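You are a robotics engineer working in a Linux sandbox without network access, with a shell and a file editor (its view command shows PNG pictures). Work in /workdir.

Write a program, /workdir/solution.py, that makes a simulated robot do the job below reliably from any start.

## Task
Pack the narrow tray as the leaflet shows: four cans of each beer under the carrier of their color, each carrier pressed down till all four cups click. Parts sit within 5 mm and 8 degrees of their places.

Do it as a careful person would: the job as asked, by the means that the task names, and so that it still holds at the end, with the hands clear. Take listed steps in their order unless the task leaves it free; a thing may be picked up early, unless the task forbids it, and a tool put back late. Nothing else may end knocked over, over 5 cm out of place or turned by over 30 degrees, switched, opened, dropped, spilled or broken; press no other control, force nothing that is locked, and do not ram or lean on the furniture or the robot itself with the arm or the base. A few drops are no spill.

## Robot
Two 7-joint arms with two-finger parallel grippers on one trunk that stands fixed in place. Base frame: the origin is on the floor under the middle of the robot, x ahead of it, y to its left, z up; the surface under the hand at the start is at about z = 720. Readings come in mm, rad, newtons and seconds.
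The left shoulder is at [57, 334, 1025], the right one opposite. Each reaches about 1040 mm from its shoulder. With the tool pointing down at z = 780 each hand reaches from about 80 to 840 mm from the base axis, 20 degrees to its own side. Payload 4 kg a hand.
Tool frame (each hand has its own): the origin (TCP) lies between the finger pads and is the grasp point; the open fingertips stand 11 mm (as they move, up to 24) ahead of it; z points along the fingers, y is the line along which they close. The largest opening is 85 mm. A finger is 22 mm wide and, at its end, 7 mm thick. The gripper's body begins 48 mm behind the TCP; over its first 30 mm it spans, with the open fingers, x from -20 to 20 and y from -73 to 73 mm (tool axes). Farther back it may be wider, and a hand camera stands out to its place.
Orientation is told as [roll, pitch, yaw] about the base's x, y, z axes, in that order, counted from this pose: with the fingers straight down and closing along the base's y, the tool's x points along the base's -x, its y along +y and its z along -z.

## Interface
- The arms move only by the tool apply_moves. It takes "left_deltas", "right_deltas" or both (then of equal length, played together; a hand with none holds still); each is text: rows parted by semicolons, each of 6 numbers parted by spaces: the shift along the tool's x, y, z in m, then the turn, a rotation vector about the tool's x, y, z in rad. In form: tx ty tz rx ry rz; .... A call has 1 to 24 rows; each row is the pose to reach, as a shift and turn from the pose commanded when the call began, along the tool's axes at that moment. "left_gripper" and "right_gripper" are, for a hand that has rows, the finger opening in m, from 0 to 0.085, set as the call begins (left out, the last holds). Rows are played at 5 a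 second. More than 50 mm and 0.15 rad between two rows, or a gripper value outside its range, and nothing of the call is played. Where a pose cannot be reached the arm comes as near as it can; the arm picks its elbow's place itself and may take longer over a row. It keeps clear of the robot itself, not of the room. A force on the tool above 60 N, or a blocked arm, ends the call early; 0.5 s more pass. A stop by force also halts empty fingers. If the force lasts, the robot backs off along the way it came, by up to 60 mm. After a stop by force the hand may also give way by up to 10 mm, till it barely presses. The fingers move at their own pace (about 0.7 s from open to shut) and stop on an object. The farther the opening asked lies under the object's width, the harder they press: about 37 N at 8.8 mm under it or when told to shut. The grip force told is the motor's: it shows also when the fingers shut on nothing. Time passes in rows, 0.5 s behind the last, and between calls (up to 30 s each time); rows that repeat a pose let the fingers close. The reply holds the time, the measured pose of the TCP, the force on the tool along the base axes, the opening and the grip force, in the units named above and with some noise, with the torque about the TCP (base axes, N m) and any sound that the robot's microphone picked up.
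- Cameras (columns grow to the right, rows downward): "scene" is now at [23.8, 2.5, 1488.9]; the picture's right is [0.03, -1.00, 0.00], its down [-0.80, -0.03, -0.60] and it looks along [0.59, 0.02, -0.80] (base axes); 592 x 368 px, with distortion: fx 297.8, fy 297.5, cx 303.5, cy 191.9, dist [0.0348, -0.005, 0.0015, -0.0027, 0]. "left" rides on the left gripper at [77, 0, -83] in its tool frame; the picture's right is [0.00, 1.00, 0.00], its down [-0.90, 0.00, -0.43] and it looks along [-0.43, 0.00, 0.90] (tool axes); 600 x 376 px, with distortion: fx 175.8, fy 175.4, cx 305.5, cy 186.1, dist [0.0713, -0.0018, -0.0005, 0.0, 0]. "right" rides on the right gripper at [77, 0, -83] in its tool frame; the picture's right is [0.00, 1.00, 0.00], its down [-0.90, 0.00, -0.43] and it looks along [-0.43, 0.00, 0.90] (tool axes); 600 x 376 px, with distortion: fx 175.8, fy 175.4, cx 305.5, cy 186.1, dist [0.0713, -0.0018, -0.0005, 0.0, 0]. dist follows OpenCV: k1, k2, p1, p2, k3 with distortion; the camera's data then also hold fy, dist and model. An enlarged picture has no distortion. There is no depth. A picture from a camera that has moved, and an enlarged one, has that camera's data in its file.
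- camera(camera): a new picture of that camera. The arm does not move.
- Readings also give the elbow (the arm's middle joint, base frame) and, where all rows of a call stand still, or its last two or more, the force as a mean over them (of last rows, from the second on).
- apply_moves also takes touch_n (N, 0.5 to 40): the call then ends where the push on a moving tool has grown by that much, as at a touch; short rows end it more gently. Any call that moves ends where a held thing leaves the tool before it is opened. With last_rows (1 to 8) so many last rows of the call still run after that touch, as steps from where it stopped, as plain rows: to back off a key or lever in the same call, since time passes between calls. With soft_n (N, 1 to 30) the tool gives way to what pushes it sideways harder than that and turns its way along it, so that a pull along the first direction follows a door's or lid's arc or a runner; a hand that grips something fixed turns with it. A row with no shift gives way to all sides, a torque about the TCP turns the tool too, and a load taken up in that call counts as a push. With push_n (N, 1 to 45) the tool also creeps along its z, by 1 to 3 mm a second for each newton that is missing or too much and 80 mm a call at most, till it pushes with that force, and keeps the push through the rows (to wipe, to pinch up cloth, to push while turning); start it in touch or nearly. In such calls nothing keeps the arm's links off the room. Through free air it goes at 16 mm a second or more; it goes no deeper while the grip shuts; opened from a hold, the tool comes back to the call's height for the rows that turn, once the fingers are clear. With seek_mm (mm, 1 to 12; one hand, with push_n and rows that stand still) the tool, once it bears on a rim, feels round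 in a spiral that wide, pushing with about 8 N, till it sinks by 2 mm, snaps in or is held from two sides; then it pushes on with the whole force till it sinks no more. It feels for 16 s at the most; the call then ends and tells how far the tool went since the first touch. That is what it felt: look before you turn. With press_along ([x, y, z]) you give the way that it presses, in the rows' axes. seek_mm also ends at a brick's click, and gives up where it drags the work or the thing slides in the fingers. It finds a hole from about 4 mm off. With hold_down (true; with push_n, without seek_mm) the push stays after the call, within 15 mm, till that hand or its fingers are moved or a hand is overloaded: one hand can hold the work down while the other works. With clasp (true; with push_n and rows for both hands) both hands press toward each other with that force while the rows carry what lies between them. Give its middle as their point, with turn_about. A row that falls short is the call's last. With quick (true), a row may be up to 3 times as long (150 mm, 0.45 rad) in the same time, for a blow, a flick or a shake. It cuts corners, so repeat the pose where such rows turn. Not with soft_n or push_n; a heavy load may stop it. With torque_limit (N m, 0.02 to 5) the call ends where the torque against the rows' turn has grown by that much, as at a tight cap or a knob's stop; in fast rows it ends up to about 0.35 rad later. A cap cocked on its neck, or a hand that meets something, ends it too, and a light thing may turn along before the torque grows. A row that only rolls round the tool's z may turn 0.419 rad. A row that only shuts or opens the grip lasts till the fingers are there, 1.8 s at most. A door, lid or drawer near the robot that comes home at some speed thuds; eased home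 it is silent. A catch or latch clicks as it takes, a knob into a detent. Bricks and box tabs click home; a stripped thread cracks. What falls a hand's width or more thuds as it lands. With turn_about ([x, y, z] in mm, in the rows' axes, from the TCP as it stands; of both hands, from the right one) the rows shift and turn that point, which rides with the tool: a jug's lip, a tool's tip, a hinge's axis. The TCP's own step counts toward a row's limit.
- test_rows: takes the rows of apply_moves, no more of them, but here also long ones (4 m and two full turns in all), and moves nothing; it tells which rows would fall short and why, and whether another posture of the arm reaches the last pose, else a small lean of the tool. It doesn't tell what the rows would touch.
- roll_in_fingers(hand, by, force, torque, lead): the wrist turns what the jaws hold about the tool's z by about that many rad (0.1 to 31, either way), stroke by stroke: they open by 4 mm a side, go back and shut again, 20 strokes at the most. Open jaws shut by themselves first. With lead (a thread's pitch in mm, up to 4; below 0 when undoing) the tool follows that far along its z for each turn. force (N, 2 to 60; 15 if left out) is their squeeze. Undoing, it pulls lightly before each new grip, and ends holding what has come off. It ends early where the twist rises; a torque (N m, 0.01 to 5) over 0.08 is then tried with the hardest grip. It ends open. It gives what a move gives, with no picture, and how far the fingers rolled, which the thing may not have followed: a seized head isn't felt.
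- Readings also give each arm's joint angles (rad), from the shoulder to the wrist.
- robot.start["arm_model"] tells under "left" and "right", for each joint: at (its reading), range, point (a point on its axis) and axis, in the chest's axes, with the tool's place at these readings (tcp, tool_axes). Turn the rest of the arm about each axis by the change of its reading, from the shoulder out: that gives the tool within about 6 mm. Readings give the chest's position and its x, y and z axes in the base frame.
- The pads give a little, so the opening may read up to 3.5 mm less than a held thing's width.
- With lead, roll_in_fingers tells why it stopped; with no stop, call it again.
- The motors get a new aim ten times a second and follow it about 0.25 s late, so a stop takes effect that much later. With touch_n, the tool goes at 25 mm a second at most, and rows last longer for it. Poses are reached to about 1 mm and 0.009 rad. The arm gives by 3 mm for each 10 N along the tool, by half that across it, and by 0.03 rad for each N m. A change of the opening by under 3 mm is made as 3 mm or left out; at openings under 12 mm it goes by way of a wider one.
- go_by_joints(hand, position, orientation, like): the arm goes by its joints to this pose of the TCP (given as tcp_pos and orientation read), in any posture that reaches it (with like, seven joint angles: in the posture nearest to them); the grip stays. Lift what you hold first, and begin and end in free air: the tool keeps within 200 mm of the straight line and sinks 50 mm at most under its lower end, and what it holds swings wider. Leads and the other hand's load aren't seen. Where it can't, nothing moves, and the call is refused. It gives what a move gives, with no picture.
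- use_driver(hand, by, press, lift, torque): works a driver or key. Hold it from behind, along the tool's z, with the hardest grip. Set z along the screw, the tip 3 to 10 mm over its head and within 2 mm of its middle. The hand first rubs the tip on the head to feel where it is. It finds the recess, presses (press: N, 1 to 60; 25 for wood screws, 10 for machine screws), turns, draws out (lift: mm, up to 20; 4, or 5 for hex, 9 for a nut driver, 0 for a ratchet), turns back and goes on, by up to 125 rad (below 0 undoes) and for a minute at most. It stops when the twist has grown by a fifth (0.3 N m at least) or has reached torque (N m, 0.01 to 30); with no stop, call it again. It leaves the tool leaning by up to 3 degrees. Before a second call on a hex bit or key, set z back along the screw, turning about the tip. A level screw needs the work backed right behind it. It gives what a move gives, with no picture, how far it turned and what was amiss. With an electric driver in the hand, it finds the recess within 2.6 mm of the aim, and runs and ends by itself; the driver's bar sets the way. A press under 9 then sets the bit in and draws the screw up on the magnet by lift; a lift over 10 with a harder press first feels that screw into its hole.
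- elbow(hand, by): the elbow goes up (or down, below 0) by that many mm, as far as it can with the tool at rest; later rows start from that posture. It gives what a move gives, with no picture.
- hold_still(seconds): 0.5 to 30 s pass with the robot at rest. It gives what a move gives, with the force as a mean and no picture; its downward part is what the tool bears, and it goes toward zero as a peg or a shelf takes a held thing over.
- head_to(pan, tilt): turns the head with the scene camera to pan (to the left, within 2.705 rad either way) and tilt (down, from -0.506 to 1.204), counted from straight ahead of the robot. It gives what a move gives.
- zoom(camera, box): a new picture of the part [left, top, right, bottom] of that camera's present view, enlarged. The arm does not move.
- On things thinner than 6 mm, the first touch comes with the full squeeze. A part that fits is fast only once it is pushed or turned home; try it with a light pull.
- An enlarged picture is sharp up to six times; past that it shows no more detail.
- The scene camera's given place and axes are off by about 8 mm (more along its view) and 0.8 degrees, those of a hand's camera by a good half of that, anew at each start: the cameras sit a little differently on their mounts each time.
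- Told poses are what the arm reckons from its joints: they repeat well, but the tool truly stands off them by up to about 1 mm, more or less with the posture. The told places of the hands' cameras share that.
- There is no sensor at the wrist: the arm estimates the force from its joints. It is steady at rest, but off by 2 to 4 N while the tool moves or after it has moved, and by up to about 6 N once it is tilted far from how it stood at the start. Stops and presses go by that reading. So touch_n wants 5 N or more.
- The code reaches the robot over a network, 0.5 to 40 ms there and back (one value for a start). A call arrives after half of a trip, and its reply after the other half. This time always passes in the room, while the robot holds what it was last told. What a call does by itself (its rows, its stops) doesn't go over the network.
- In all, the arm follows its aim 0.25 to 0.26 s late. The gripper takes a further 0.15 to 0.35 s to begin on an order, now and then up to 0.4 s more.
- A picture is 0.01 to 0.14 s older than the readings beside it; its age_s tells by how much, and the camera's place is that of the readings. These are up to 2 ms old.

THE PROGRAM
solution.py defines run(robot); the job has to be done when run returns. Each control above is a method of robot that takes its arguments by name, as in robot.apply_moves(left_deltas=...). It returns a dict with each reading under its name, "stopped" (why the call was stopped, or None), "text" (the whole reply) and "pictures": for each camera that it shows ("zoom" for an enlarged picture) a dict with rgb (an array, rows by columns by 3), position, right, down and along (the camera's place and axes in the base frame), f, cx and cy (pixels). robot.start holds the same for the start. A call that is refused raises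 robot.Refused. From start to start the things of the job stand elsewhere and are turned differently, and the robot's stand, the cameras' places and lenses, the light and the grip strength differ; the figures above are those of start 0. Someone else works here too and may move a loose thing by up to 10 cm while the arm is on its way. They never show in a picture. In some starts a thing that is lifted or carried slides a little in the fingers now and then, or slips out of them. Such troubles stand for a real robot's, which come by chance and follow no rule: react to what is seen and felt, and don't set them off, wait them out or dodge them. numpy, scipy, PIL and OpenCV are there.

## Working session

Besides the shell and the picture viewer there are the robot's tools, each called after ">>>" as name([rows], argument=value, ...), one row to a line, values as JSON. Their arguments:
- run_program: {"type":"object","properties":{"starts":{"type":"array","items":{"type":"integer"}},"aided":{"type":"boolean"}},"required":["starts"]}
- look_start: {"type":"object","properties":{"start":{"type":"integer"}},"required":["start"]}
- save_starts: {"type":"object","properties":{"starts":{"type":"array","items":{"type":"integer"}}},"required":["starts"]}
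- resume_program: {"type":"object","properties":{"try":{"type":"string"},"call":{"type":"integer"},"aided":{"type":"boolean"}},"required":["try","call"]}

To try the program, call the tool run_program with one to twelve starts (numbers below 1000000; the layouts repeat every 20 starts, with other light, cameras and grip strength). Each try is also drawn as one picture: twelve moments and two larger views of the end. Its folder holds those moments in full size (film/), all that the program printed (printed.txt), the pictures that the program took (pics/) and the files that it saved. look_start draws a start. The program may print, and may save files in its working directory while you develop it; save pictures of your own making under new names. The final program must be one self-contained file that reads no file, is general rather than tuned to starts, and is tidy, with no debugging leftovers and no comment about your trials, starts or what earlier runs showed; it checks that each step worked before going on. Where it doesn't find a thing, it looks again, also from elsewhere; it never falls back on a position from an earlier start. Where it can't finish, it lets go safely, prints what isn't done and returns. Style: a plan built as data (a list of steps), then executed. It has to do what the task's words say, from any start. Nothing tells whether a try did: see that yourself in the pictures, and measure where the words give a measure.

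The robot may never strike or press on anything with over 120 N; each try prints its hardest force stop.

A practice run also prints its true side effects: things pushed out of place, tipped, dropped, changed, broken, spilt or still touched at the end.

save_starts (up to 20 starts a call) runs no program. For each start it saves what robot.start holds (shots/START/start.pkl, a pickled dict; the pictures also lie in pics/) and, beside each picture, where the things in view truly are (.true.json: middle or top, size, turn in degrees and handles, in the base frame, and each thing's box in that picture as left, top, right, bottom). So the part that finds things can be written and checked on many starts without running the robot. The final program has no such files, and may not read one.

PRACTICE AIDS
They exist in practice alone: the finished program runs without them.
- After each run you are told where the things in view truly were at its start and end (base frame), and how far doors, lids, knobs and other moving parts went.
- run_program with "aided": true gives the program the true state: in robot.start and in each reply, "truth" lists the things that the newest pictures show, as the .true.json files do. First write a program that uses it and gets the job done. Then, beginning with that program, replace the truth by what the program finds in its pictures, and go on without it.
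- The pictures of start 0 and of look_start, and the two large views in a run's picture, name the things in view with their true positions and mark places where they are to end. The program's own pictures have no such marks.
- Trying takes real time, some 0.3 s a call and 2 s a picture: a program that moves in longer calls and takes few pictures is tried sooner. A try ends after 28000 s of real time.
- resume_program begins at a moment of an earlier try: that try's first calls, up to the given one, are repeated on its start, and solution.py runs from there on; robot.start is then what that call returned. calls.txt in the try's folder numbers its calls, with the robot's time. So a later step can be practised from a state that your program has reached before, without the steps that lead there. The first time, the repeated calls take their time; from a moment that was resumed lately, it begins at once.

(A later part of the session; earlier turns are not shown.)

```bash
cd /workdir/dev; cat p8_cans.py
```

```text
# ---------------------------------------------------------------- moving cans

WIDE_OPEN, JUST_OPEN, CAN_GRIP = 85.0, 73.0, 54.0
DETOUR_COST, HIGH_COST = 8.0, 30.0


@dataclass
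class Transfer:
    """A way to take a can along `path`, raised by `rise`, to where its lid is at `target`."""
    cost: float
    hand: Hand
    can: Lid
    target: np.ndarray
    pick: Pose
    drop: Pose
    path: np.ndarray
    rise: float

    def poses(self, lengths, lid_on_tool):
        """The hand's poses after so many mm of the path; the wrist turns evenly on the way."""
        hand, poses = self.hand, []
        ends = self.pick.yaw - hand.heading(self.can.centre), self.drop.yaw - hand.heading(self.target)
        turns = np.interp(lengths, (0, distances(self.path)[-1] + 1e-6), ends)
        for lid, turn in zip(lifted(along(self.path, lengths), self.can.centre[2] + self.rise), turns):
            pose = Pose(lid, hand.heading(lid) + turn, self.pick.tilt)
            poses.append(pose.shifted(*-pose.axes @ lid_on_tool))
        return poses

    def sketch(self):
        return self.poses(np.linspace(0, distances(self.path)[-1], 8), (self.can.centre - self.pick.place) @ self.pick.axes)


@dataclass
class HeldCan:
    """`lid` and the upward `axis` are in the tool's axes; `home` is the pose in which it was taken."""
    can: Lid
    lid: np.ndarray
    axis: np.ndarray
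    home: Pose
    first_drop: float = 0.0
    slide: float = 0.0

    @property
    def foot(self):
        return self.lid - (CAN_HEIGHT + self.slide) * self.axis


def cheapest(plans):
    return sorted(plans, key=lambda plan: plan.cost)


def least_cost(plans):
    return plans[0].cost if plans else 2 * HIGH_COST


def charged(plans, cost):
    return [replace(plan, cost=plan.cost + cost) for plan in plans]


def best_pose(place, hand, lid, others, hold, opening, wanted_room, yaws):
    """The best way to have the fingers round the can under `lid`, as (cost, pose), or None. `hold`
    is the tool's tilt and how far the TCP lies below the lid and behind the can's axis."""
    tilt, depth, behind = hold
    outline, options = gripper_outline(opening), []
    others = [other for other in others if norm(other - lid) < 200]
    for yaw in yaws:
        pose = Pose(lid - lifted(behind * unit(yaw), depth), yaw, tilt)
        slack = min(hand.slack(pose), hand.slack(pose.shifted(z=LOW_RISE)))
        gap = place.gaps(pose.place + outline @ pose.axes.T, others).min() if slack > 0 else 0
        if gap > 2:
            options.append((max(0, 25 - slack) / 10 + 6 * max(0, 1 - gap / wanted_room)
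                            + 0.3 * abs(yaw - hand.heading(lid) - 0.2 * hand.side), pose))
    return min(options, key=lambda option: option[0], default=None)


def roomiest_spot(place, target, others):
    """The spot near a target where a can goes down clear of other cans and of the tray's walls."""
    if not place.in_tray(target):
        return target[:2]
    spots = target[:2] + trial_grid((5, 0.25), (5, 0.25))
    gaps = np.minimum(can_gaps(spots, others), -place.tray.outside(spots, TRAY_INSIDE - CAN_RADIUS))
    return spots[(np.minimum(gaps, 3.0) - 0.1 * norm(spots - target[:2])).argmax()]


def plan_transfers(place, can, target, others):
    """Each hand's best ways, one for each tilt, to take a can to the target past the other lids."""
    if can_gaps(target, others) < -3.5:
        return []
    spot, routes = roomiest_spot(place, target, others), Routes(place, can.centre, others)
    path, rise, toll = routes.path(spot), LOW_RISE, routes.cost(spot) / 500
    if path is None:
        path, rise, toll = np.array([can.centre[:2], spot]), HIGH_RISE, HIGH_COST
    yaws, plans = place.tray.yaw + np.radians(np.arange(-180, 181, 7.5)), []
    pick_room, drop_room = (finger_room(place, lid, others) for lid in (can.centre, target))
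    for hand in place.hands:
        for tilt in np.radians([0, 8, 14, 20, 25]):
            options = []
            for depth, aside in ((18, 0), (18, 3), (18, -3), (15, 0), (15, 3), (12, 0), (12, 3)):
                hold = tilt, depth, 7 * math.tan(tilt) + aside
                drop = best_pose(place, hand, target, others, hold, *drop_room, yaws)
                pick = drop and best_pose(place, hand, can.centre, others, hold, *pick_room, yaws)
                if pick:
                    cost = toll + pick[0] + drop[0] + 6 * tilt + (18 - depth) / 2 + abs(aside) / 3
                    options.append(Transfer(cost, hand, can, target, pick[1], drop[1], path, rise))
            plans += [plan for plan in cheapest(options)[:1] if min(map(hand.slack, plan.sketch())) > 0]
    return cheapest(plans)


def finger_room(place, lid, others):
    """How wide the fingers are opened round a can, and the gap that they should keep from others."""
    return (JUST_OPEN, 4.0) if place.in_tray(lid) or can_gaps(lid, others) < 20 else (WIDE_OPEN, 10.0)


def spare_spots(place, others):
    """Places for a lid where a can may stand on the bare table with room all round."""
    low, high = place.bounds()
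    spots = level_grid(low + 15, high - 15, 15.0, place.lid_level).reshape(-1, 3)
    return spots[(can_gaps(spots, others) > 30) & (place.leaflet_gaps(spots) > 30)
                 & (place.tray.outside(spots, TRAY_INSIDE) > CAN_RADIUS + 25)
                 & (place.rack.outside(spots, RACK_SIZE) > CAN_RADIUS + 15)]


def spread(spots, costs, count, spacing=60.0):
    """The cheapest few spots that lie well apart."""
    chosen = []
    for spot in spots[np.argsort(costs)][:np.isfinite(costs).sum()]:
        if len(chosen) < count and all(norm(spot - other) > spacing for other in chosen):
            chosen.append(spot)
    return chosen


def plan_aside(place, can, keep_free, more_lids=()):
    """Ways to stand a can on a spare spot close by that is well clear of some points."""
    others = [*place.lids(without=can), *more_lids]
    spots, routes = spare_spots(place, others), Routes(place, can.centre, others)
    spots = spots[(can_gaps(spots, keep_free) > LEAST_GAP + 12) & (norm(spots - can.centre) > 15)]
    return cheapest(plan for spot in spread(spots, np.array([routes.cost(spot) for spot in spots]), 3)
                    for plan in plan_transfers(place, can, spot, others))


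def plan_clearings(place, can, target, movable):
    """Ways to stand another can aside so that this one has a low way to the target."""
    plans = []
    for blocker in movable:
        others = [lid for lid in place.lids(without=can) if lid is not blocker.centre]
        near = blocker is not can and min(norm(blocker.centre - can.centre), norm(blocker.centre - target)) < 250
        onward = plan_transfers(place, can, target, others) if near else []
        if least_cost(onward) < HIGH_COST:
            way = along(onward[0].path, np.linspace(0, distances(onward[0].path)[-1], 60))
            plans += charged(plan_aside(place, blocker, way), onward[0].cost + DETOUR_COST)
    return plans


def plan_relays(place, can, target):
    """Ways to stand a can nearer to the target, for the other hand to take it on from there."""
    others, plans = place.lids(without=can), []
    spots = spare_spots(place, others)
    for spot in spread(spots, norm(spots - target) + 0.5 * norm(spots - can.centre), 5):
        onward = plan_transfers(place, replace(can, centre=spot), target, others)
        if onward and norm(spot - can.centre) > 40:
            plans += charged(plan_transfers(place, can, spot, others), onward[0].cost + DETOUR_COST)
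    return plans


def plan_column(place, cans, targets, movable):
    """Ways to put one of the cans at one of a column's targets; each is also charged with the best
    way that it leaves for the other can and target."""
    options = []
    for can in cans:
        for target in targets:
            later = 0
            if len(cans) > 1 and len(targets) > 1:
                second, last = cans[can is cans[0]], targets[target is targets[0]]
                others = [lid for lid in place.lids(without=can) if lid is not second.centre] + [target]
                later = least_cost(plan_transfers(place, second, last, others))
            options.append((can, target, later, plan_transfers(place, can, target, place.lids(without=can))))
    plans = [plan for _, _, later, ways in options for plan in charged(ways, later)]
    if min(least_cost(ways) for *_, ways in options) > 2 * DETOUR_COST:
        for can, target, later, _ in options:
            plans += charged(plan_clearings(place, can, target, movable) + plan_relays(place, can, target), later)
    return cheapest(plans)


def first_in_reach(plans):
    for plan in plans:
        if plan.hand.reaches(plan.pick.shifted(z=75), plan.pick, *plan.sketch(), plan.drop):
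            debug("plan", plan.hand.name, plan.can.colour, plan.can.centre[:2], plan.target[:2], "cost %.1f yaws %.0f %.0f tilt %.0f rise %.0f" % (plan.cost, math.degrees(plan.pick.yaw), math.degrees(plan.drop.yaw), math.degrees(plan.pick.tilt), plan.rise), plan.can.centre - plan.pick.place, "t", plan.hand.reply["time_s"])
            return plan
        debug("not in reach", plan.hand.name, np.degrees([plan.pick.yaw, plan.drop.yaw, plan.pick.tilt]))
    raise Setback("no way is found to move the can")


def seen_drop(hand):
    """How far the held can's lid is seen below where it was taken to be."""
    expected = hand.to_base(hand.load.lid)
    drop = lid_drop(hand.look(around([expected, expected - 12 * UP], 42)), expected)
    if drop is None:
        raise Setback("the can isn't seen in the fingers")
    return drop


def expect_known(place, seen):
    if any(min(norm(lid.centre - np.array(place.lids()))) > 10 for lid in seen):
        debug("unexpected", [l.centre for l in seen])
        raise Setback("the cans don't stand as they did")


def pick_can(place, plan):
    """Closes the fingers on a can, having seen that it and its neighbours still stand as surveyed."""
    hand, known = plan.hand, plan.can.centre
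    hand.move(plan.pick.shifted(z=75), opening=finger_room(place, known, place.lids(without=plan.can))[0])
    seen = find_lids(hand.look(around(known, 100)), known[:2] - 130, known[:2] + 130, known[2], 0.6)
    expect_known(place, [lid for lid in seen if lid.share > 0.8])
    lid = next((lid.centre for lid in seen if norm(lid.centre - known) < 8), None)
    if lid is None:
        raise Setback("the can isn't where it was")
    pose = plan.pick.shifted(*(lid - known))
    hand.move(pose.shifted(z=40))
    if hand.feel(pose, 8.0):
        raise Setback("the fingers met something on the way down to the can")
    hand.centre(pose.axes.T @ (lid - pose.place), lid, within=0.8)
    between_pads = np.array([1.0, 0.0, 1.0])
    hand.load = HeldCan(plan.can, hand.to_tool(lid) * between_pads, hand.measured()[1][2] * between_pads, hand.aim)
    if abs(hand.grip(CAN_GRIP) - 2 * CAN_RADIUS) > 4:
        raise Setback("the fingers didn't close on the can")
    hand.load.first_drop = seen_drop(hand)
    debug(" picked", lid - known, hand.load.first_drop, hand.reading("grip_width"), hand.reading("grasp_force"))
    if abs(hand.load.first_drop) > 3:
        raise Setback("the can doesn't sit well in the fingers")


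def carry_can(place, plan):
    """Lifts the held can and takes it along its path, the slower the less room there is."""
    hand, others = plan.hand, place.lids(without=plan.can)
    beside = around(lifted(plan.path, place.lid_level), 110).reshape(-1, 3)
    expect_known(place, find_lids(place.overlook(beside), beside.min(0)[:2], beside.max(0)[:2], place.lid_level))
    lengths, total = [0.0], distances(plan.path)[-1]
    while lengths[-1] < total:
        gap = can_gaps(along(plan.path, lengths[-1] + np.arange(0, 30, 5)), others).min()
        lengths.append(min(total, lengths[-1] + (25.0 if plan.rise == HIGH_RISE else np.clip(gap, 7, 25))))
    poses = plan.poses(lengths, hand.load.lid)
    poses = [pose.shifted(*-hand.bias * length / max(total, 1)) for pose, length in zip(poses, lengths)]
    top = hand.aim.shifted(z=plan.rise)
    hand.move(top, top, *poses[1:], step=26.0)
    hand.load.slide = seen_drop(hand) - hand.load.first_drop


def lower_can(hand, z, force=8.0, step=10.0):
    """Lowers the held can's foot to a height; tells whether it touched something before."""
    return hand.feel(hand.aim.shifted(z=z - hand.to_base(hand.load.foot)[2]), force, step)


def descend(hand, spot, levels, floor):
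    """Lowers the held can over a spot, level by level, until it hangs just above the floor."""
    for level in [*levels, floor + 4]:
        hand.centre(hand.load.foot, spot)
        if level < hand.to_base(hand.load.foot)[2] - 2 and lower_can(hand, level):
            height = hand.to_base(hand.load.foot)[2] - floor
            hand.load.slide = seen_drop(hand) - hand.load.first_drop
            debug(" touched at", height, "slide", hand.load.slide, hand.reading("contact_force"))
            if hand.to_base(hand.load.foot)[2] > floor + 3:
                raise Setback("the can met something on the way down")
            hand.move(hand.aim.shifted(z=4))
            return


def set_can_down(place, plan):
    """Stands the held can at its target, lets go and draws the fingers up."""
    hand, tray, others = plan.hand, place.tray, place.lids(without=plan.can)
    floor = plan.target[2] - CAN_HEIGHT
    if place.in_tray(plan.target):
        seen, share = fit_tray(place.overlook(place.tray_outline()), tray, others + [hand.to_base(hand.load.lid)],
                               place.in_tray_axes(place.packed(without=plan.can)))
        debug(" over slot", seen.to_base(tray.to_own(plan.target)) - plan.target[:2], share, "slide", hand.load.slide)
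        if share < 0.5 or norm(seen.to_base(tray.to_own(plan.target)) - plan.target[:2]) > 2.5:
            raise Setback("the tray doesn't lie as it did")
    descend(hand, plan.path[-1] - hand.bias, [place.lid_level + 2, tray.centre[2] + 6], floor)
    hand.centre(hand.load.foot, plan.target[:2] - hand.bias)
    touched = lower_can(hand, floor - 7, 6.0, 1.5)
    debug(" set", touched, hand.to_base(hand.load.foot) - plan.target + CAN_HEIGHT * UP, hand.bias, hand.reading("contact_force"))
    if not touched:
        raise Setback("the can didn't reach the floor")
    hand.load = None
    hand.grip(finger_room(place, plan.target, others)[0])
    hand.move(hand.aim.shifted(z=60), step=12.0)


def move_can(place, plans):
    """Carries out the first plan that is in reach, and learns from where the can then stands."""
    plan = first_in_reach(plans)
    pick_can(place, plan)
    carry_can(place, plan)
    set_can_down(place, plan)
    plan.can.centre = plan.target
    place.survey()
    miss = min((lid[:2] - plan.target[:2] for lid in place.lids()), key=norm)
    if norm(miss) < 4 and place.in_tray(plan.target):
        plan.hand.bias = np.clip(plan.hand.bias + 0.5 * miss, -2, 2)


def put_can_aside(place, hand):
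    """Stands the held can down where it was taken or, by a way over all others, on a spare spot."""
    load, yaws = hand.load, np.radians(np.arange(-180, 181, 7.5))
    if norm((hand.aim.place - load.home.place)[:2]) < 3:
        hand.feel(load.home.shifted(z=-3), 6.0)
        return
    others, offset = place.lids(without=load.can), load.home.axes @ load.lid
    hold = load.home.tilt, offset[2], offset[:2] @ unit(load.home.yaw)
    spots = spare_spots(place, others)
    for spot in spread(spots, norm(spots - load.home.place), 6):
        option = best_pose(place, hand, spot, others, hold, WIDE_OPEN, 10.0, yaws)
        way = option and [hand.aim.at(option[1].place[2] + HIGH_RISE), option[1].shifted(z=HIGH_RISE)]
        if option and hand.reaches(*way, option[1]):
            hand.move(*way, step=25.0)
            if hand.feel(option[1].shifted(z=-8), 6.0) and hand.aim.place[2] < option[1].place[2] + 20:
                return
    raise Setback("there is no spot to stand the can on")


def column_is_packed(place, column):
    return all(place.seated(column, row) for row in (0, 1))


def pack_column(place, column):
    """Makes one move toward having two cans of the right beer in a column of the tray."""
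    settled = [place.seated(earlier, row) for earlier in range(column + 1) for row in (0, 1)]
    movable = [can for can in place.cans if not any(can is other for other in settled)]
    targets = [place.slot(column, row) for row in (0, 1) if not place.seated(column, row)]
    cans = sorted((can for can in movable if can.colour == place.beers[column // 2]),
                  key=lambda can: (not place.in_tray(can.centre), -can.centre[1]))
    if not cans:
        raise Setback(f"no {place.beers[column // 2]} can is seen standing")
    move_can(place, plan_column(place, cans[:1 if place.in_tray(cans[0].centre) else len(targets)], targets, movable))
```

```bash
cd /workdir/runs/042_start60; cut -c1-260 printed.txt | head -120
```

```text
survey tray [580.56   7.86 779.3 ] 3.006 0.735
  packed 
survey cans 10 b[ 421. -383.] o[ 534. -410.] w[ 560. -271.] o[527. 281.] b[398. 303.] w[388. 436.] w[ 682. -406.] w[630. 305.] b[572. 429.] o[735. 371.]
survey carriers b[ 406.1 -153.5  750.4] yaw 0.1 lean 0.2 0.88 w[406.4 175.6 749.7] yaw -0.2 lean 0.4 0.93 o[408.4   0.  748.4] yaw -0.7 lean 0.2 0.82
warmths [ 1.15 -0.48  0.26]
LEAFLET [702.18  26.46 723.1 ] 2.477 0.688 ['orange', 'blue', 'white']
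 fallen guess 0 [602.  -84.  753.1] [0. 1. 0.] 1.068
  fallen fit (array([591.95, -80.53, 758.18]), array([ 0.03, -1.  ,  0.  ]), np.float64(0.8163265306122449))
raise left 85.0 [ 91.53 -23.     0.  ] [ 91.53 -55.     0.  ] [590.54 -27.85 851.53]
 raised False [  0.   0. -12.] 65.1 18.0
survey tray [580.77   7.85 779.3 ] 3.03 0.931
  packed b[-23.5  10.7]
survey cans 11 o[527. 281.] b[397. 303.] b[572. 429.] w[630. 305.] o[735. 371.] w[388. 435.] o[ 534. -410.] b[ 421. -383.] w[ 560. -272.] w[ 682. -406.]
 fallen guess -1 [ 518.  -324.   753.1] [-0.87  0.5   0.  ] 0.353
  fallen fit (array([ 516.11, -323.97,  754.16]), array([ 0.89, -0.46,  0.01]), np.float64(0.7698744769874477))
plan right orange [ 533.99 -409.85] [ 678. -286.] cost 30.3 yaws -72 -4 tilt 0 rise 180 [ 0.  0. 18.] t 248.0
lid_drop 0.895 0.644
 picked [-0.17 -0.29  0.  ] 0.644 65.6 36.6
lid_drop 0.816 0.73
 set True [ 0.56 -0.08  0.12] [0. 0.] [-0.6 -0.6 -1.4]
survey tray [580.8    7.84 779.3 ] 3.032 0.853
  packed b[-23.5  10.8]
survey cans 11 o[527. 281.] b[397. 303.] b[572. 429.] w[630. 305.] w[388. 435.] o[735. 371.] o[ 679. -285.] b[ 421. -383.] w[ 560. -272.] w[ 682. -406.]
 fallen guess -1 [ 514.  -320.   753.1] [-0.87  0.5   0.  ] 0.333
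  fallen fit (array([ 515.23, -322.81,  748.62]), array([ 0.89, -0.46,  0.01]), np.float64(0.6554621848739496))
Setback while trying to have all twelve cans standing: a can is missing
survey tray [580.75   7.97 779.3 ] 3.029 0.843
  packed b[-23.5  10.6]
survey cans 11 o[527. 281.] b[397. 303.] b[572. 429.] w[630. 305.] w[388. 435.] o[735. 371.] b[ 421. -383.] o[ 679. -285.] w[ 682. -406.] w[ 560. -272.]
 fallen guess -1 [ 514.  -320.   753.1] [-0.87  0.5   0.  ] 0.334
  fallen fit None
Setback while trying to have all twelve cans standing: a can is missing
survey tray [580.76   8.   779.3 ] 3.029 0.863
  packed b[-23.5  10.6]
survey cans 11 o[527. 281.] b[397. 303.] b[572. 429.] w[630. 305.] o[735. 371.] w[388. 435.] b[ 421. -383.] o[ 679. -285.] w[ 682. -406.] w[ 560. -272.]
 fallen guess -1 [ 514.  -320.   753.1] [-0.87  0.5   0.  ] 0.352
  fallen fit (array([ 516.15, -323.34,  753.35]), array([ 0.89, -0.46,  0.01]), np.float64(0.6234309623430963))
Setback while trying to have all twelve cans standing: a can is missing
survey tray [580.76   8.02 779.3 ] 3.03 0.833
  packed b[-23.5  10.6]
survey cans 11 o[527. 281.] b[397. 303.] b[572. 429.] w[630. 305.] o[735. 371.] w[388. 435.] o[ 679. -285.] b[ 421. -383.] w[ 682. -406.] w[ 560. -272.]
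 fallen guess -1 [ 514.  -320.   753.1] [-0.87  0.5   0.  ] 0.333
  fallen fit (array([ 516.44, -323.38,  753.51]), array([ 0.89, -0.46,  0.01]), np.float64(0.6401673640167364))
Setback while trying to have all twelve cans standing: a can is missing
survey tray [580.75   8.02 779.3 ] 3.032 0.814
  packed b[-23.5  10.6]
survey cans 11 o[527. 281.] b[397. 303.] b[572. 429.] w[630. 305.] w[388. 435.] o[735. 371.] o[ 679. -285.] b[ 421. -383.] w[ 682. -406.] w[ 560. -272.]
 fallen guess -1 [ 518.  -324.   753.1] [-0.87  0.5   0.  ] 0.337
  fallen fit (array([ 516.43, -323.57,  753.98]), array([ 0.89, -0.46,  0.01]), np.float64(0.6244725738396625))
Setback while trying to have all twelve cans standing: a can is missing
survey tray [580.75   8.   779.3 ] 3.028 0.843
  packed b[-23.5  10.6]
survey cans 11 o[527. 281.] b[397. 303.] b[572. 429.] w[630. 305.] o[735. 371.] w[388. 435.] o[ 679. -285.] b[ 421. -383.] w[ 682. -406.] w[ 560. -272.]
 fallen guess -1 [ 514.  -320.   753.1] [-0.87  0.5   0.  ] 0.34
  fallen fit (array([ 516.24, -323.36,  753.74]), array([ 0.89, -0.46,  0.  ]), np.float64(0.6652719665271967))
Setback while trying to have all twelve cans standing: a can is missing
survey tray [580.75   7.99 779.3 ] 3.027 0.863
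  packed b[-23.5  10.6]
survey cans 11 o[527. 281.] b[397. 303.] b[572. 429.] w[630. 305.] o[735. 371.] w[388. 435.] o[ 679. -285.] b[ 421. -383.] w[ 682. -406.] w[ 560. -272.]
['have all twelve cans standing']
```

View /workdir/runs/042_start60/film.png

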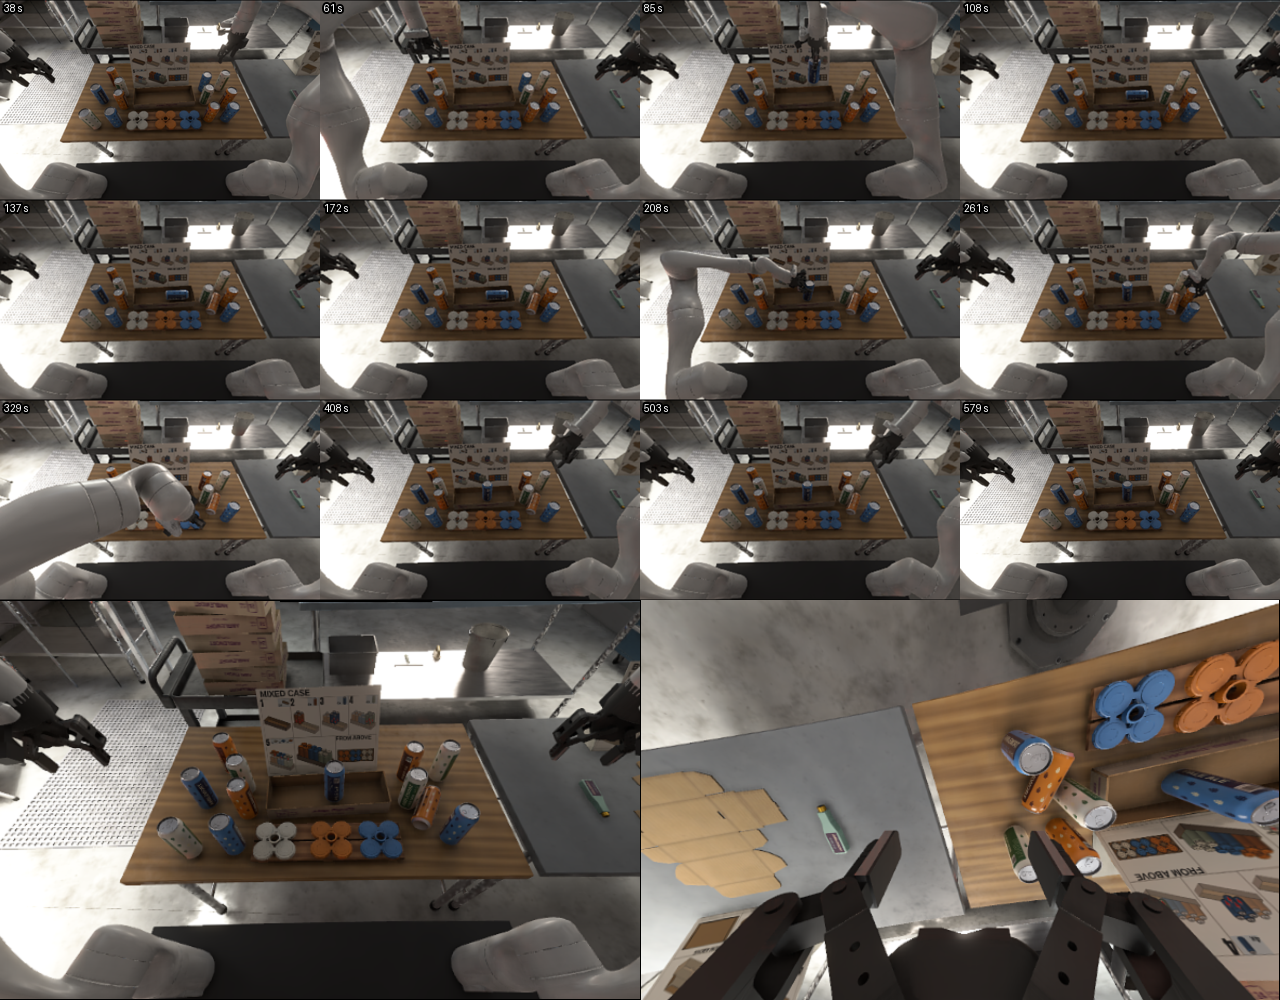

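```bash
cd /workdir/dev; cat p9_carriers.py p9_plan.py dbg.py
```

```text
# ---------------------------------------------------------------- putting the carriers on

RING_OPEN, RING_GRIP = 54.0, 24.0
CARRIER_CLEARANCE = RING_HEIGHT + SKIRT_DEPTH + 12


@dataclass
class HeldCarrier:
    """`centre` and `axes` are in the tool's axes; `home` is the pose in which it was taken."""
    centre: np.ndarray
    axes: np.ndarray
    home: Pose


def tip_pose(point, opening, yaw, tilt, ground=UP):
    """The pose with the fingertips' middle over a point and their lowest edge in the plane through it
    that has the normal `ground`."""
    pose = Pose(point, yaw, tilt)
    across = np.abs(ground @ pose.axes[:, :2]) @ [11, opening / 2 + 7]
    return pose.shifted(*ground * across - pose.axes[:, 2] * fingertip(opening))


def ring_pose(carrier, yaw, tilt):
    """The pose in which the fingers hold a carrier's ring, tilted so far from the ring's axis."""
    normal = carrier.axes[:, 2]
    slope = math.atan2(-normal[:2] @ unit(yaw), normal[2])
    return tip_pose(carrier.centre + 1.5 * normal, 2 * RING_RADIUS, yaw, tilt + slope, normal)


def easiest_way(place, poses_for, opening, ground=UP):
    """The hand, and the poses that `poses_for(yaw, tilt)` gives, that lie best in reach and clear of
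    the cans, the fingers closing along a plane with the normal `ground`."""
    outline, options = gripper_outline(opening), []
    for hand, yaw, tilt in itertools.product(place.hands, np.radians(np.arange(-150, 151, 7.5)), np.radians([0, 8, 15, 22])):
        poses = poses_for(yaw, tilt)
        slack = min(map(hand.slack, poses))
        gap = min(place.gaps(pose.place + outline @ pose.axes.T, place.lids()).min() for pose in poses[:2]) if slack > 0 else 0
        if gap > 2:
            askew = max(0, abs(ground @ poses[0].axes[:, 1]) - 0.03)
            options.append((max(0, 50 - slack) / 10 + 10 * tilt + 0.5 * abs(yaw) + max(0, 20 - gap) / 5 + 60 * askew, hand, poses))
    for _, hand, poses in sorted(options, key=lambda option: option[0])[:12]:
        if hand.reaches(*poses):
            return hand, poses
    raise Setback("the carrier is out of reach")


def carrier_seat(place, group):
    """Where a carrier fits best on its four cans."""
    lids = [place.seated(2 * group + column, row).centre for column, row in ((0, 0), (0, 1), (1, 1), (1, 0))]
    frame = fitted_frame(CORNERS, lids, lids[0][2] + CUP_OVER_LID)
    return level_solid(frame.centre, frame.yaw)


def turn_onto(seat, carrier):
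    return wrapped(seat.yaw - carrier.yaw, math.pi / 2)


def carrier_of(place, group):
    return next((carrier for carrier in place.carriers if carrier.colour == place.beers[group]), None)


def carrier_is_laid(place, group):
    carrier, seat = carrier_of(place, group), carrier_seat(place, group)
    return place.snaps[group] > 0 or bool(carrier) and carrier.lean < 0.05 and abs(turn_onto(seat, carrier)) < 0.05 \
        and norm(place.head.at_height(carrier.centre, seat.centre[2]) - seat.centre) < 3.8


def sight_carrier(place, hand, known):
    """The carrier as the hand's camera sees it from close by."""
    view = hand.look(around(known.centre, 90))
    guesses = [known.nudged(shift * (view.place - known.centre)) for shift in (0, 0.06, -0.06)]
    carrier = best_fit(fit_carrier(view, guess, place.lids(), 7.0) for guess in guesses)
    if not carrier:
        raise Setback("the carrier isn't where it was")
    debug(" sighted", carrier.centre - known.centre, math.degrees(carrier.yaw - known.yaw), math.degrees(carrier.lean), carrier.share)
    return carrier


def note_held_carrier(hand, carrier):
    hand.load.centre, hand.load.axes = hand.to_tool(carrier.centre), hand.measured()[1].T @ carrier.axes


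def sight_held_carrier(hand):
    """How the carrier sits in the fingers now; it may have turned or slid there."""
    axes = hand.measured()[1]
    known = Solid(hand.to_base(hand.load.centre), axes @ hand.load.axes)
    changes = sorted(trial_grid((0.36, 0.18), (0.3, 0.15), (4, 4)), key=lambda change: norm(change * [1, 1, 0.02]))
    guesses = [known.nudged(slide * axes[:, 2], turn * UP + pitch * axes[:, 1]) for turn, pitch, slide in changes]
    view = hand.look(around(known.centre, 90))
    carrier = best_fit(fit_carrier(view, guess, (), 5.0) for guess in guesses)
    if not carrier:
        raise Setback("the carrier isn't seen in the fingers")
    debug(" held", carrier.centre - known.centre, math.degrees(carrier.yaw - known.yaw), np.degrees(carrier.axes[:2, 2]), carrier.share)
    note_held_carrier(hand, carrier)
    return carrier


def pick_carrier(place, group):
    """Takes a carrier by its ring; gives the hand and the poses that bring it over its cans. They cross
    the pack's edge by the shortest way, since a carrier that slips there would tumble."""
    known, seat = carrier_of(place, group), carrier_seat(place, group)
    if not known:
        raise Setback(f"the {place.beers[group]} carrier isn't seen")
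    crossing = np.clip(place.tray.to_own(known.centre), -2 * PITCH, 2 * PITCH) * (0, 1)

    def poses_for(yaw, tilt):
        pick, drop = ring_pose(known, yaw, tilt), ring_pose(seat, yaw + turn_onto(seat, known), tilt)
        top = max(drop.place[2] + CARRIER_CLEARANCE, pick.place[2] + 20) + 65 * math.sin(known.lean)
        over = drop.at(top)
        return [pick.shifted(*80 * known.axes[:, 2]), pick, pick.at(top),
                over.shifted(*place.tray.to_base(crossing) - seat.centre[:2]), over, drop]

    hand, (hover, pick, top, *onward, drop) = easiest_way(place, poses_for, RING_OPEN, known.axes[:, 2])
    debug("lay", hand.name, place.beers[group], known.centre, seat.centre, np.degrees([pick.yaw, drop.yaw, pick.tilt]), "t", hand.reply["time_s"])
    hand.move(hover.at(max(hover.place[2], place.lid_level + 90)), hover, opening=RING_OPEN)
    carrier = sight_carrier(place, hand, known)
    pick = ring_pose(carrier, pick.yaw, drop.tilt)
    hand.move(pick.shifted(*22 * carrier.axes[:, 2]))
    if hand.feel(pick, 8.0, 4.0) and hand.aim.place[2] > pick.place[2] + 4:
        raise Setback("the fingers met something on the way down to the ring")
    hand.load = HeldCarrier(np.zeros(3), np.eye(3), hand.aim)
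    note_held_carrier(hand, carrier)
    if abs(hand.grip(RING_GRIP) - 2 * RING_RADIUS) > 3:
        raise Setback("the fingers didn't close on the ring")
    return hand, [hand.aim.at(top.place[2])] * 2 + onward


def square_carrier(hand, seat):
    """Holds the carrier level and square, a little above its seat."""
    for _ in range(3):
        carrier = sight_held_carrier(hand)
        normal, turn = carrier.axes[:, 2], turn_onto(seat, carrier)
        pitch = math.atan2(normal[:2] @ unit(hand.aim.yaw), normal[2])
        pose = Pose(seat.centre + lifted(-hand.bias, 16.0), hand.aim.yaw + turn, hand.aim.tilt + pitch)
        pose = pose.shifted(*-pose.axes @ hand.load.centre)
        hand.move(pose.at(hand.aim.place[2]), pose, step=12.0)
        if math.hypot(turn, pitch) < 0.03:
            break
    hand.centre(hand.load.centre, seat.centre[:2] - hand.bias)


def lay_carrier(place, group):
    """Lays a carrier on its four cans; where it catches on their rims, it is squared anew."""
    (hand, way), seat = pick_carrier(place, group), carrier_seat(place, group)
    hand.move(*way, step=48.0)
    for tries_left in (2, 1, 0):
        square_carrier(hand, seat)
        touched = hand.feel(hand.aim.shifted(z=-24), 7.0, 2.0)
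        height = hand.to_base(hand.load.centre)[2] - seat.centre[2]
        debug(" laid", touched, hand.to_base(hand.load.centre) - seat.centre, hand.bias)
        if touched and (height < 5 or not tries_left):
            break
        hand.move(hand.aim.shifted(z=22 - height))
    else:
        raise Setback("the carrier didn't meet the cans")
    hand.load = None
    hand.grip(RING_OPEN)
    hand.move(hand.aim.shifted(z=40), step=15.0)
    place.survey()
    if not carrier_is_laid(place, group):
        raise Setback(f"the {place.beers[group]} carrier doesn't lie square on its cans")


def put_carrier_back(hand):
    home = hand.load.home
    if norm(hand.aim.place - home.place) > 3:
        top = max(hand.aim.place[2], home.place[2]) + (30 if norm((hand.aim.place - home.place)[:2]) > 3 else 0)
        hand.move(hand.aim.at(top), home.at(top))
        hand.feel(home.shifted(z=-3), 6.0)


def carrier_is_pressed(place, group):
    return place.snaps[group] >= 4


def press_carrier(place, group):
    """Presses on each cup with the shut fingers, harder if need be, and counts the clicks."""
    seat = carrier_seat(place, group)
    cups = seat.to_base(lifted(CORNERS, 0.0))
    hand, poses = easiest_way(place, lambda yaw, tilt: [tip_pose(cup + 25 * UP, 0, yaw, tilt) for cup in cups], 0.0)
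    debug("press", hand.name, place.beers[group], np.degrees([poses[0].yaw, poses[0].tilt]), "t", hand.reply["time_s"])
    hand.move(poses[0].shifted(z=50), opening=0.0)
    hand.snaps = place.snaps[group]
    try:
        for force, above in itertools.product((28.0, 40.0), poses):
            if force > 28 and hand.snaps >= 4:
                break
            cup = above.shifted(z=-25)
            hand.move(above, cup.shifted(z=14))
            if not hand.feel(cup.shifted(z=-6), 6.0, 2.5) or hand.aim.place[2] > cup.place[2] + 4:
                debug("  cup height", hand.aim.place[2] - cup.place[2])
                raise Setback("a cup doesn't lie on its can")
            first = hand.reading("tcp_pos") - cup.place
            hand.feel(hand.aim.shifted(z=-38), force, 1.6)
            debug("  cup", force, first, hand.reading("tcp_pos") - cup.place, hand.snaps)
            hand.move(above)
    finally:
        place.snaps[group] = hand.snaps
    hand.move(hand.aim.shifted(z=40))
    place.survey()
    if not carrier_is_pressed(place, group):
        raise Setback(f"only {hand.snaps} cups of the {place.beers[group]} carrier have clicked")

# ---------------------------------------------------------------- the plan

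MOST_TRIES, MOST_MOVES = 6, 90


@dataclass
class Step:
    what: str
    act: Callable
    done: Callable
    details: tuple = ()


def hands_are_free(place):
    return not any(hand.load for hand in place.hands)


def free_hands(place):
    """Puts down what a hand still holds after a setback, and opens the fingers."""
    for hand in place.hands:
        width = hand.reading("grip_width")
        if isinstance(hand.load, HeldCan):
            if abs(width - 2 * CAN_RADIUS) < 4:
                put_can_aside(place, hand)
            hand.grip(JUST_OPEN)
        elif hand.load:
            if abs(width - 2 * RING_RADIUS) < 3:
                put_carrier_back(hand)
            hand.grip(RING_OPEN)
        hand.load = None


def build_plan():
    plan = [Step("put down what the hands hold", free_hands, hands_are_free),
            Step("learn how the cameras sit", Workplace.calibrate, lambda place: place.calibrated),
            Step("look the table over", Workplace.survey, lambda place: place.surveyed),
            Step("read the leaflet", Workplace.read_leaflet, lambda place: place.beers),
            Step("have all twelve cans standing", stand_can_up, lambda place: len(place.cans) >= 12)]
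    plan += [Step(f"stand two cans of their beer in column {column + 1} of the tray",
                  pack_column, column_is_packed, (column,)) for column in range(6)]
    for group, name in enumerate(("left", "middle", "right")):
        plan += [Step(f"lay its carrier on the {name} four cans", lay_carrier, carrier_is_laid, (group,)),
                 Step(f"press the {name} carrier till its four cups click", press_carrier, carrier_is_pressed, (group,))]
    return plan


def execute(place, plan):
    """Keeps doing the first step that isn't done; gives the steps that are left if it has to give up."""
    setbacks = [0] * len(plan)
    for move in range(MOST_MOVES + 1):
        index = next((i for i, step in enumerate(plan) if not step.done(place, *step.details)), len(plan))
        if index == len(plan) or setbacks[index] == MOST_TRIES or move == MOST_MOVES:
            return plan[index:]
        try:
            plan[index].act(place, *plan[index].details)
        except (Setback, place.robot.Refused) as trouble:
            print(f"Setback while trying to {plan[index].what}: {trouble}")
            setbacks[index] += 1
            place.surveyed = False


def run(robot):
    place = Workplace(robot)
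    left_over = execute(place, build_plan())
    try:
        free_hands(place)
        for hand in place.hands:
            place.park(hand)
    except (Setback, robot.Refused) as trouble:
        print(f"The hands aren't clear: {trouble}")
    for step in left_over:
        print(f"Not done: {step.what}")
    if not left_over:
        print("The tray is packed and all twelve cups have clicked.")
    debug_end(place)


def debug(*a):
    np.set_printoptions(precision=2, suppress=True, linewidth=200)
    print(*[round(float(x), 3) if isinstance(x, (float, np.floating)) else x for x in a])

KNOWN = ("time_s", "left", "right", "chest", "head pan")
def debug_reply(reply):
    extra = [l for l in reply["text"].split("\n") if not l.startswith(KNOWN) and "as much as was asked" not in l]
    if extra:
        print("  REPLY t=%.1f" % reply["time_s"], " | ".join(extra))

def debug_end(place):
    if place.tray:
        place.overlook(place.tray_outline())
    place.robot.camera(camera="scene")
```

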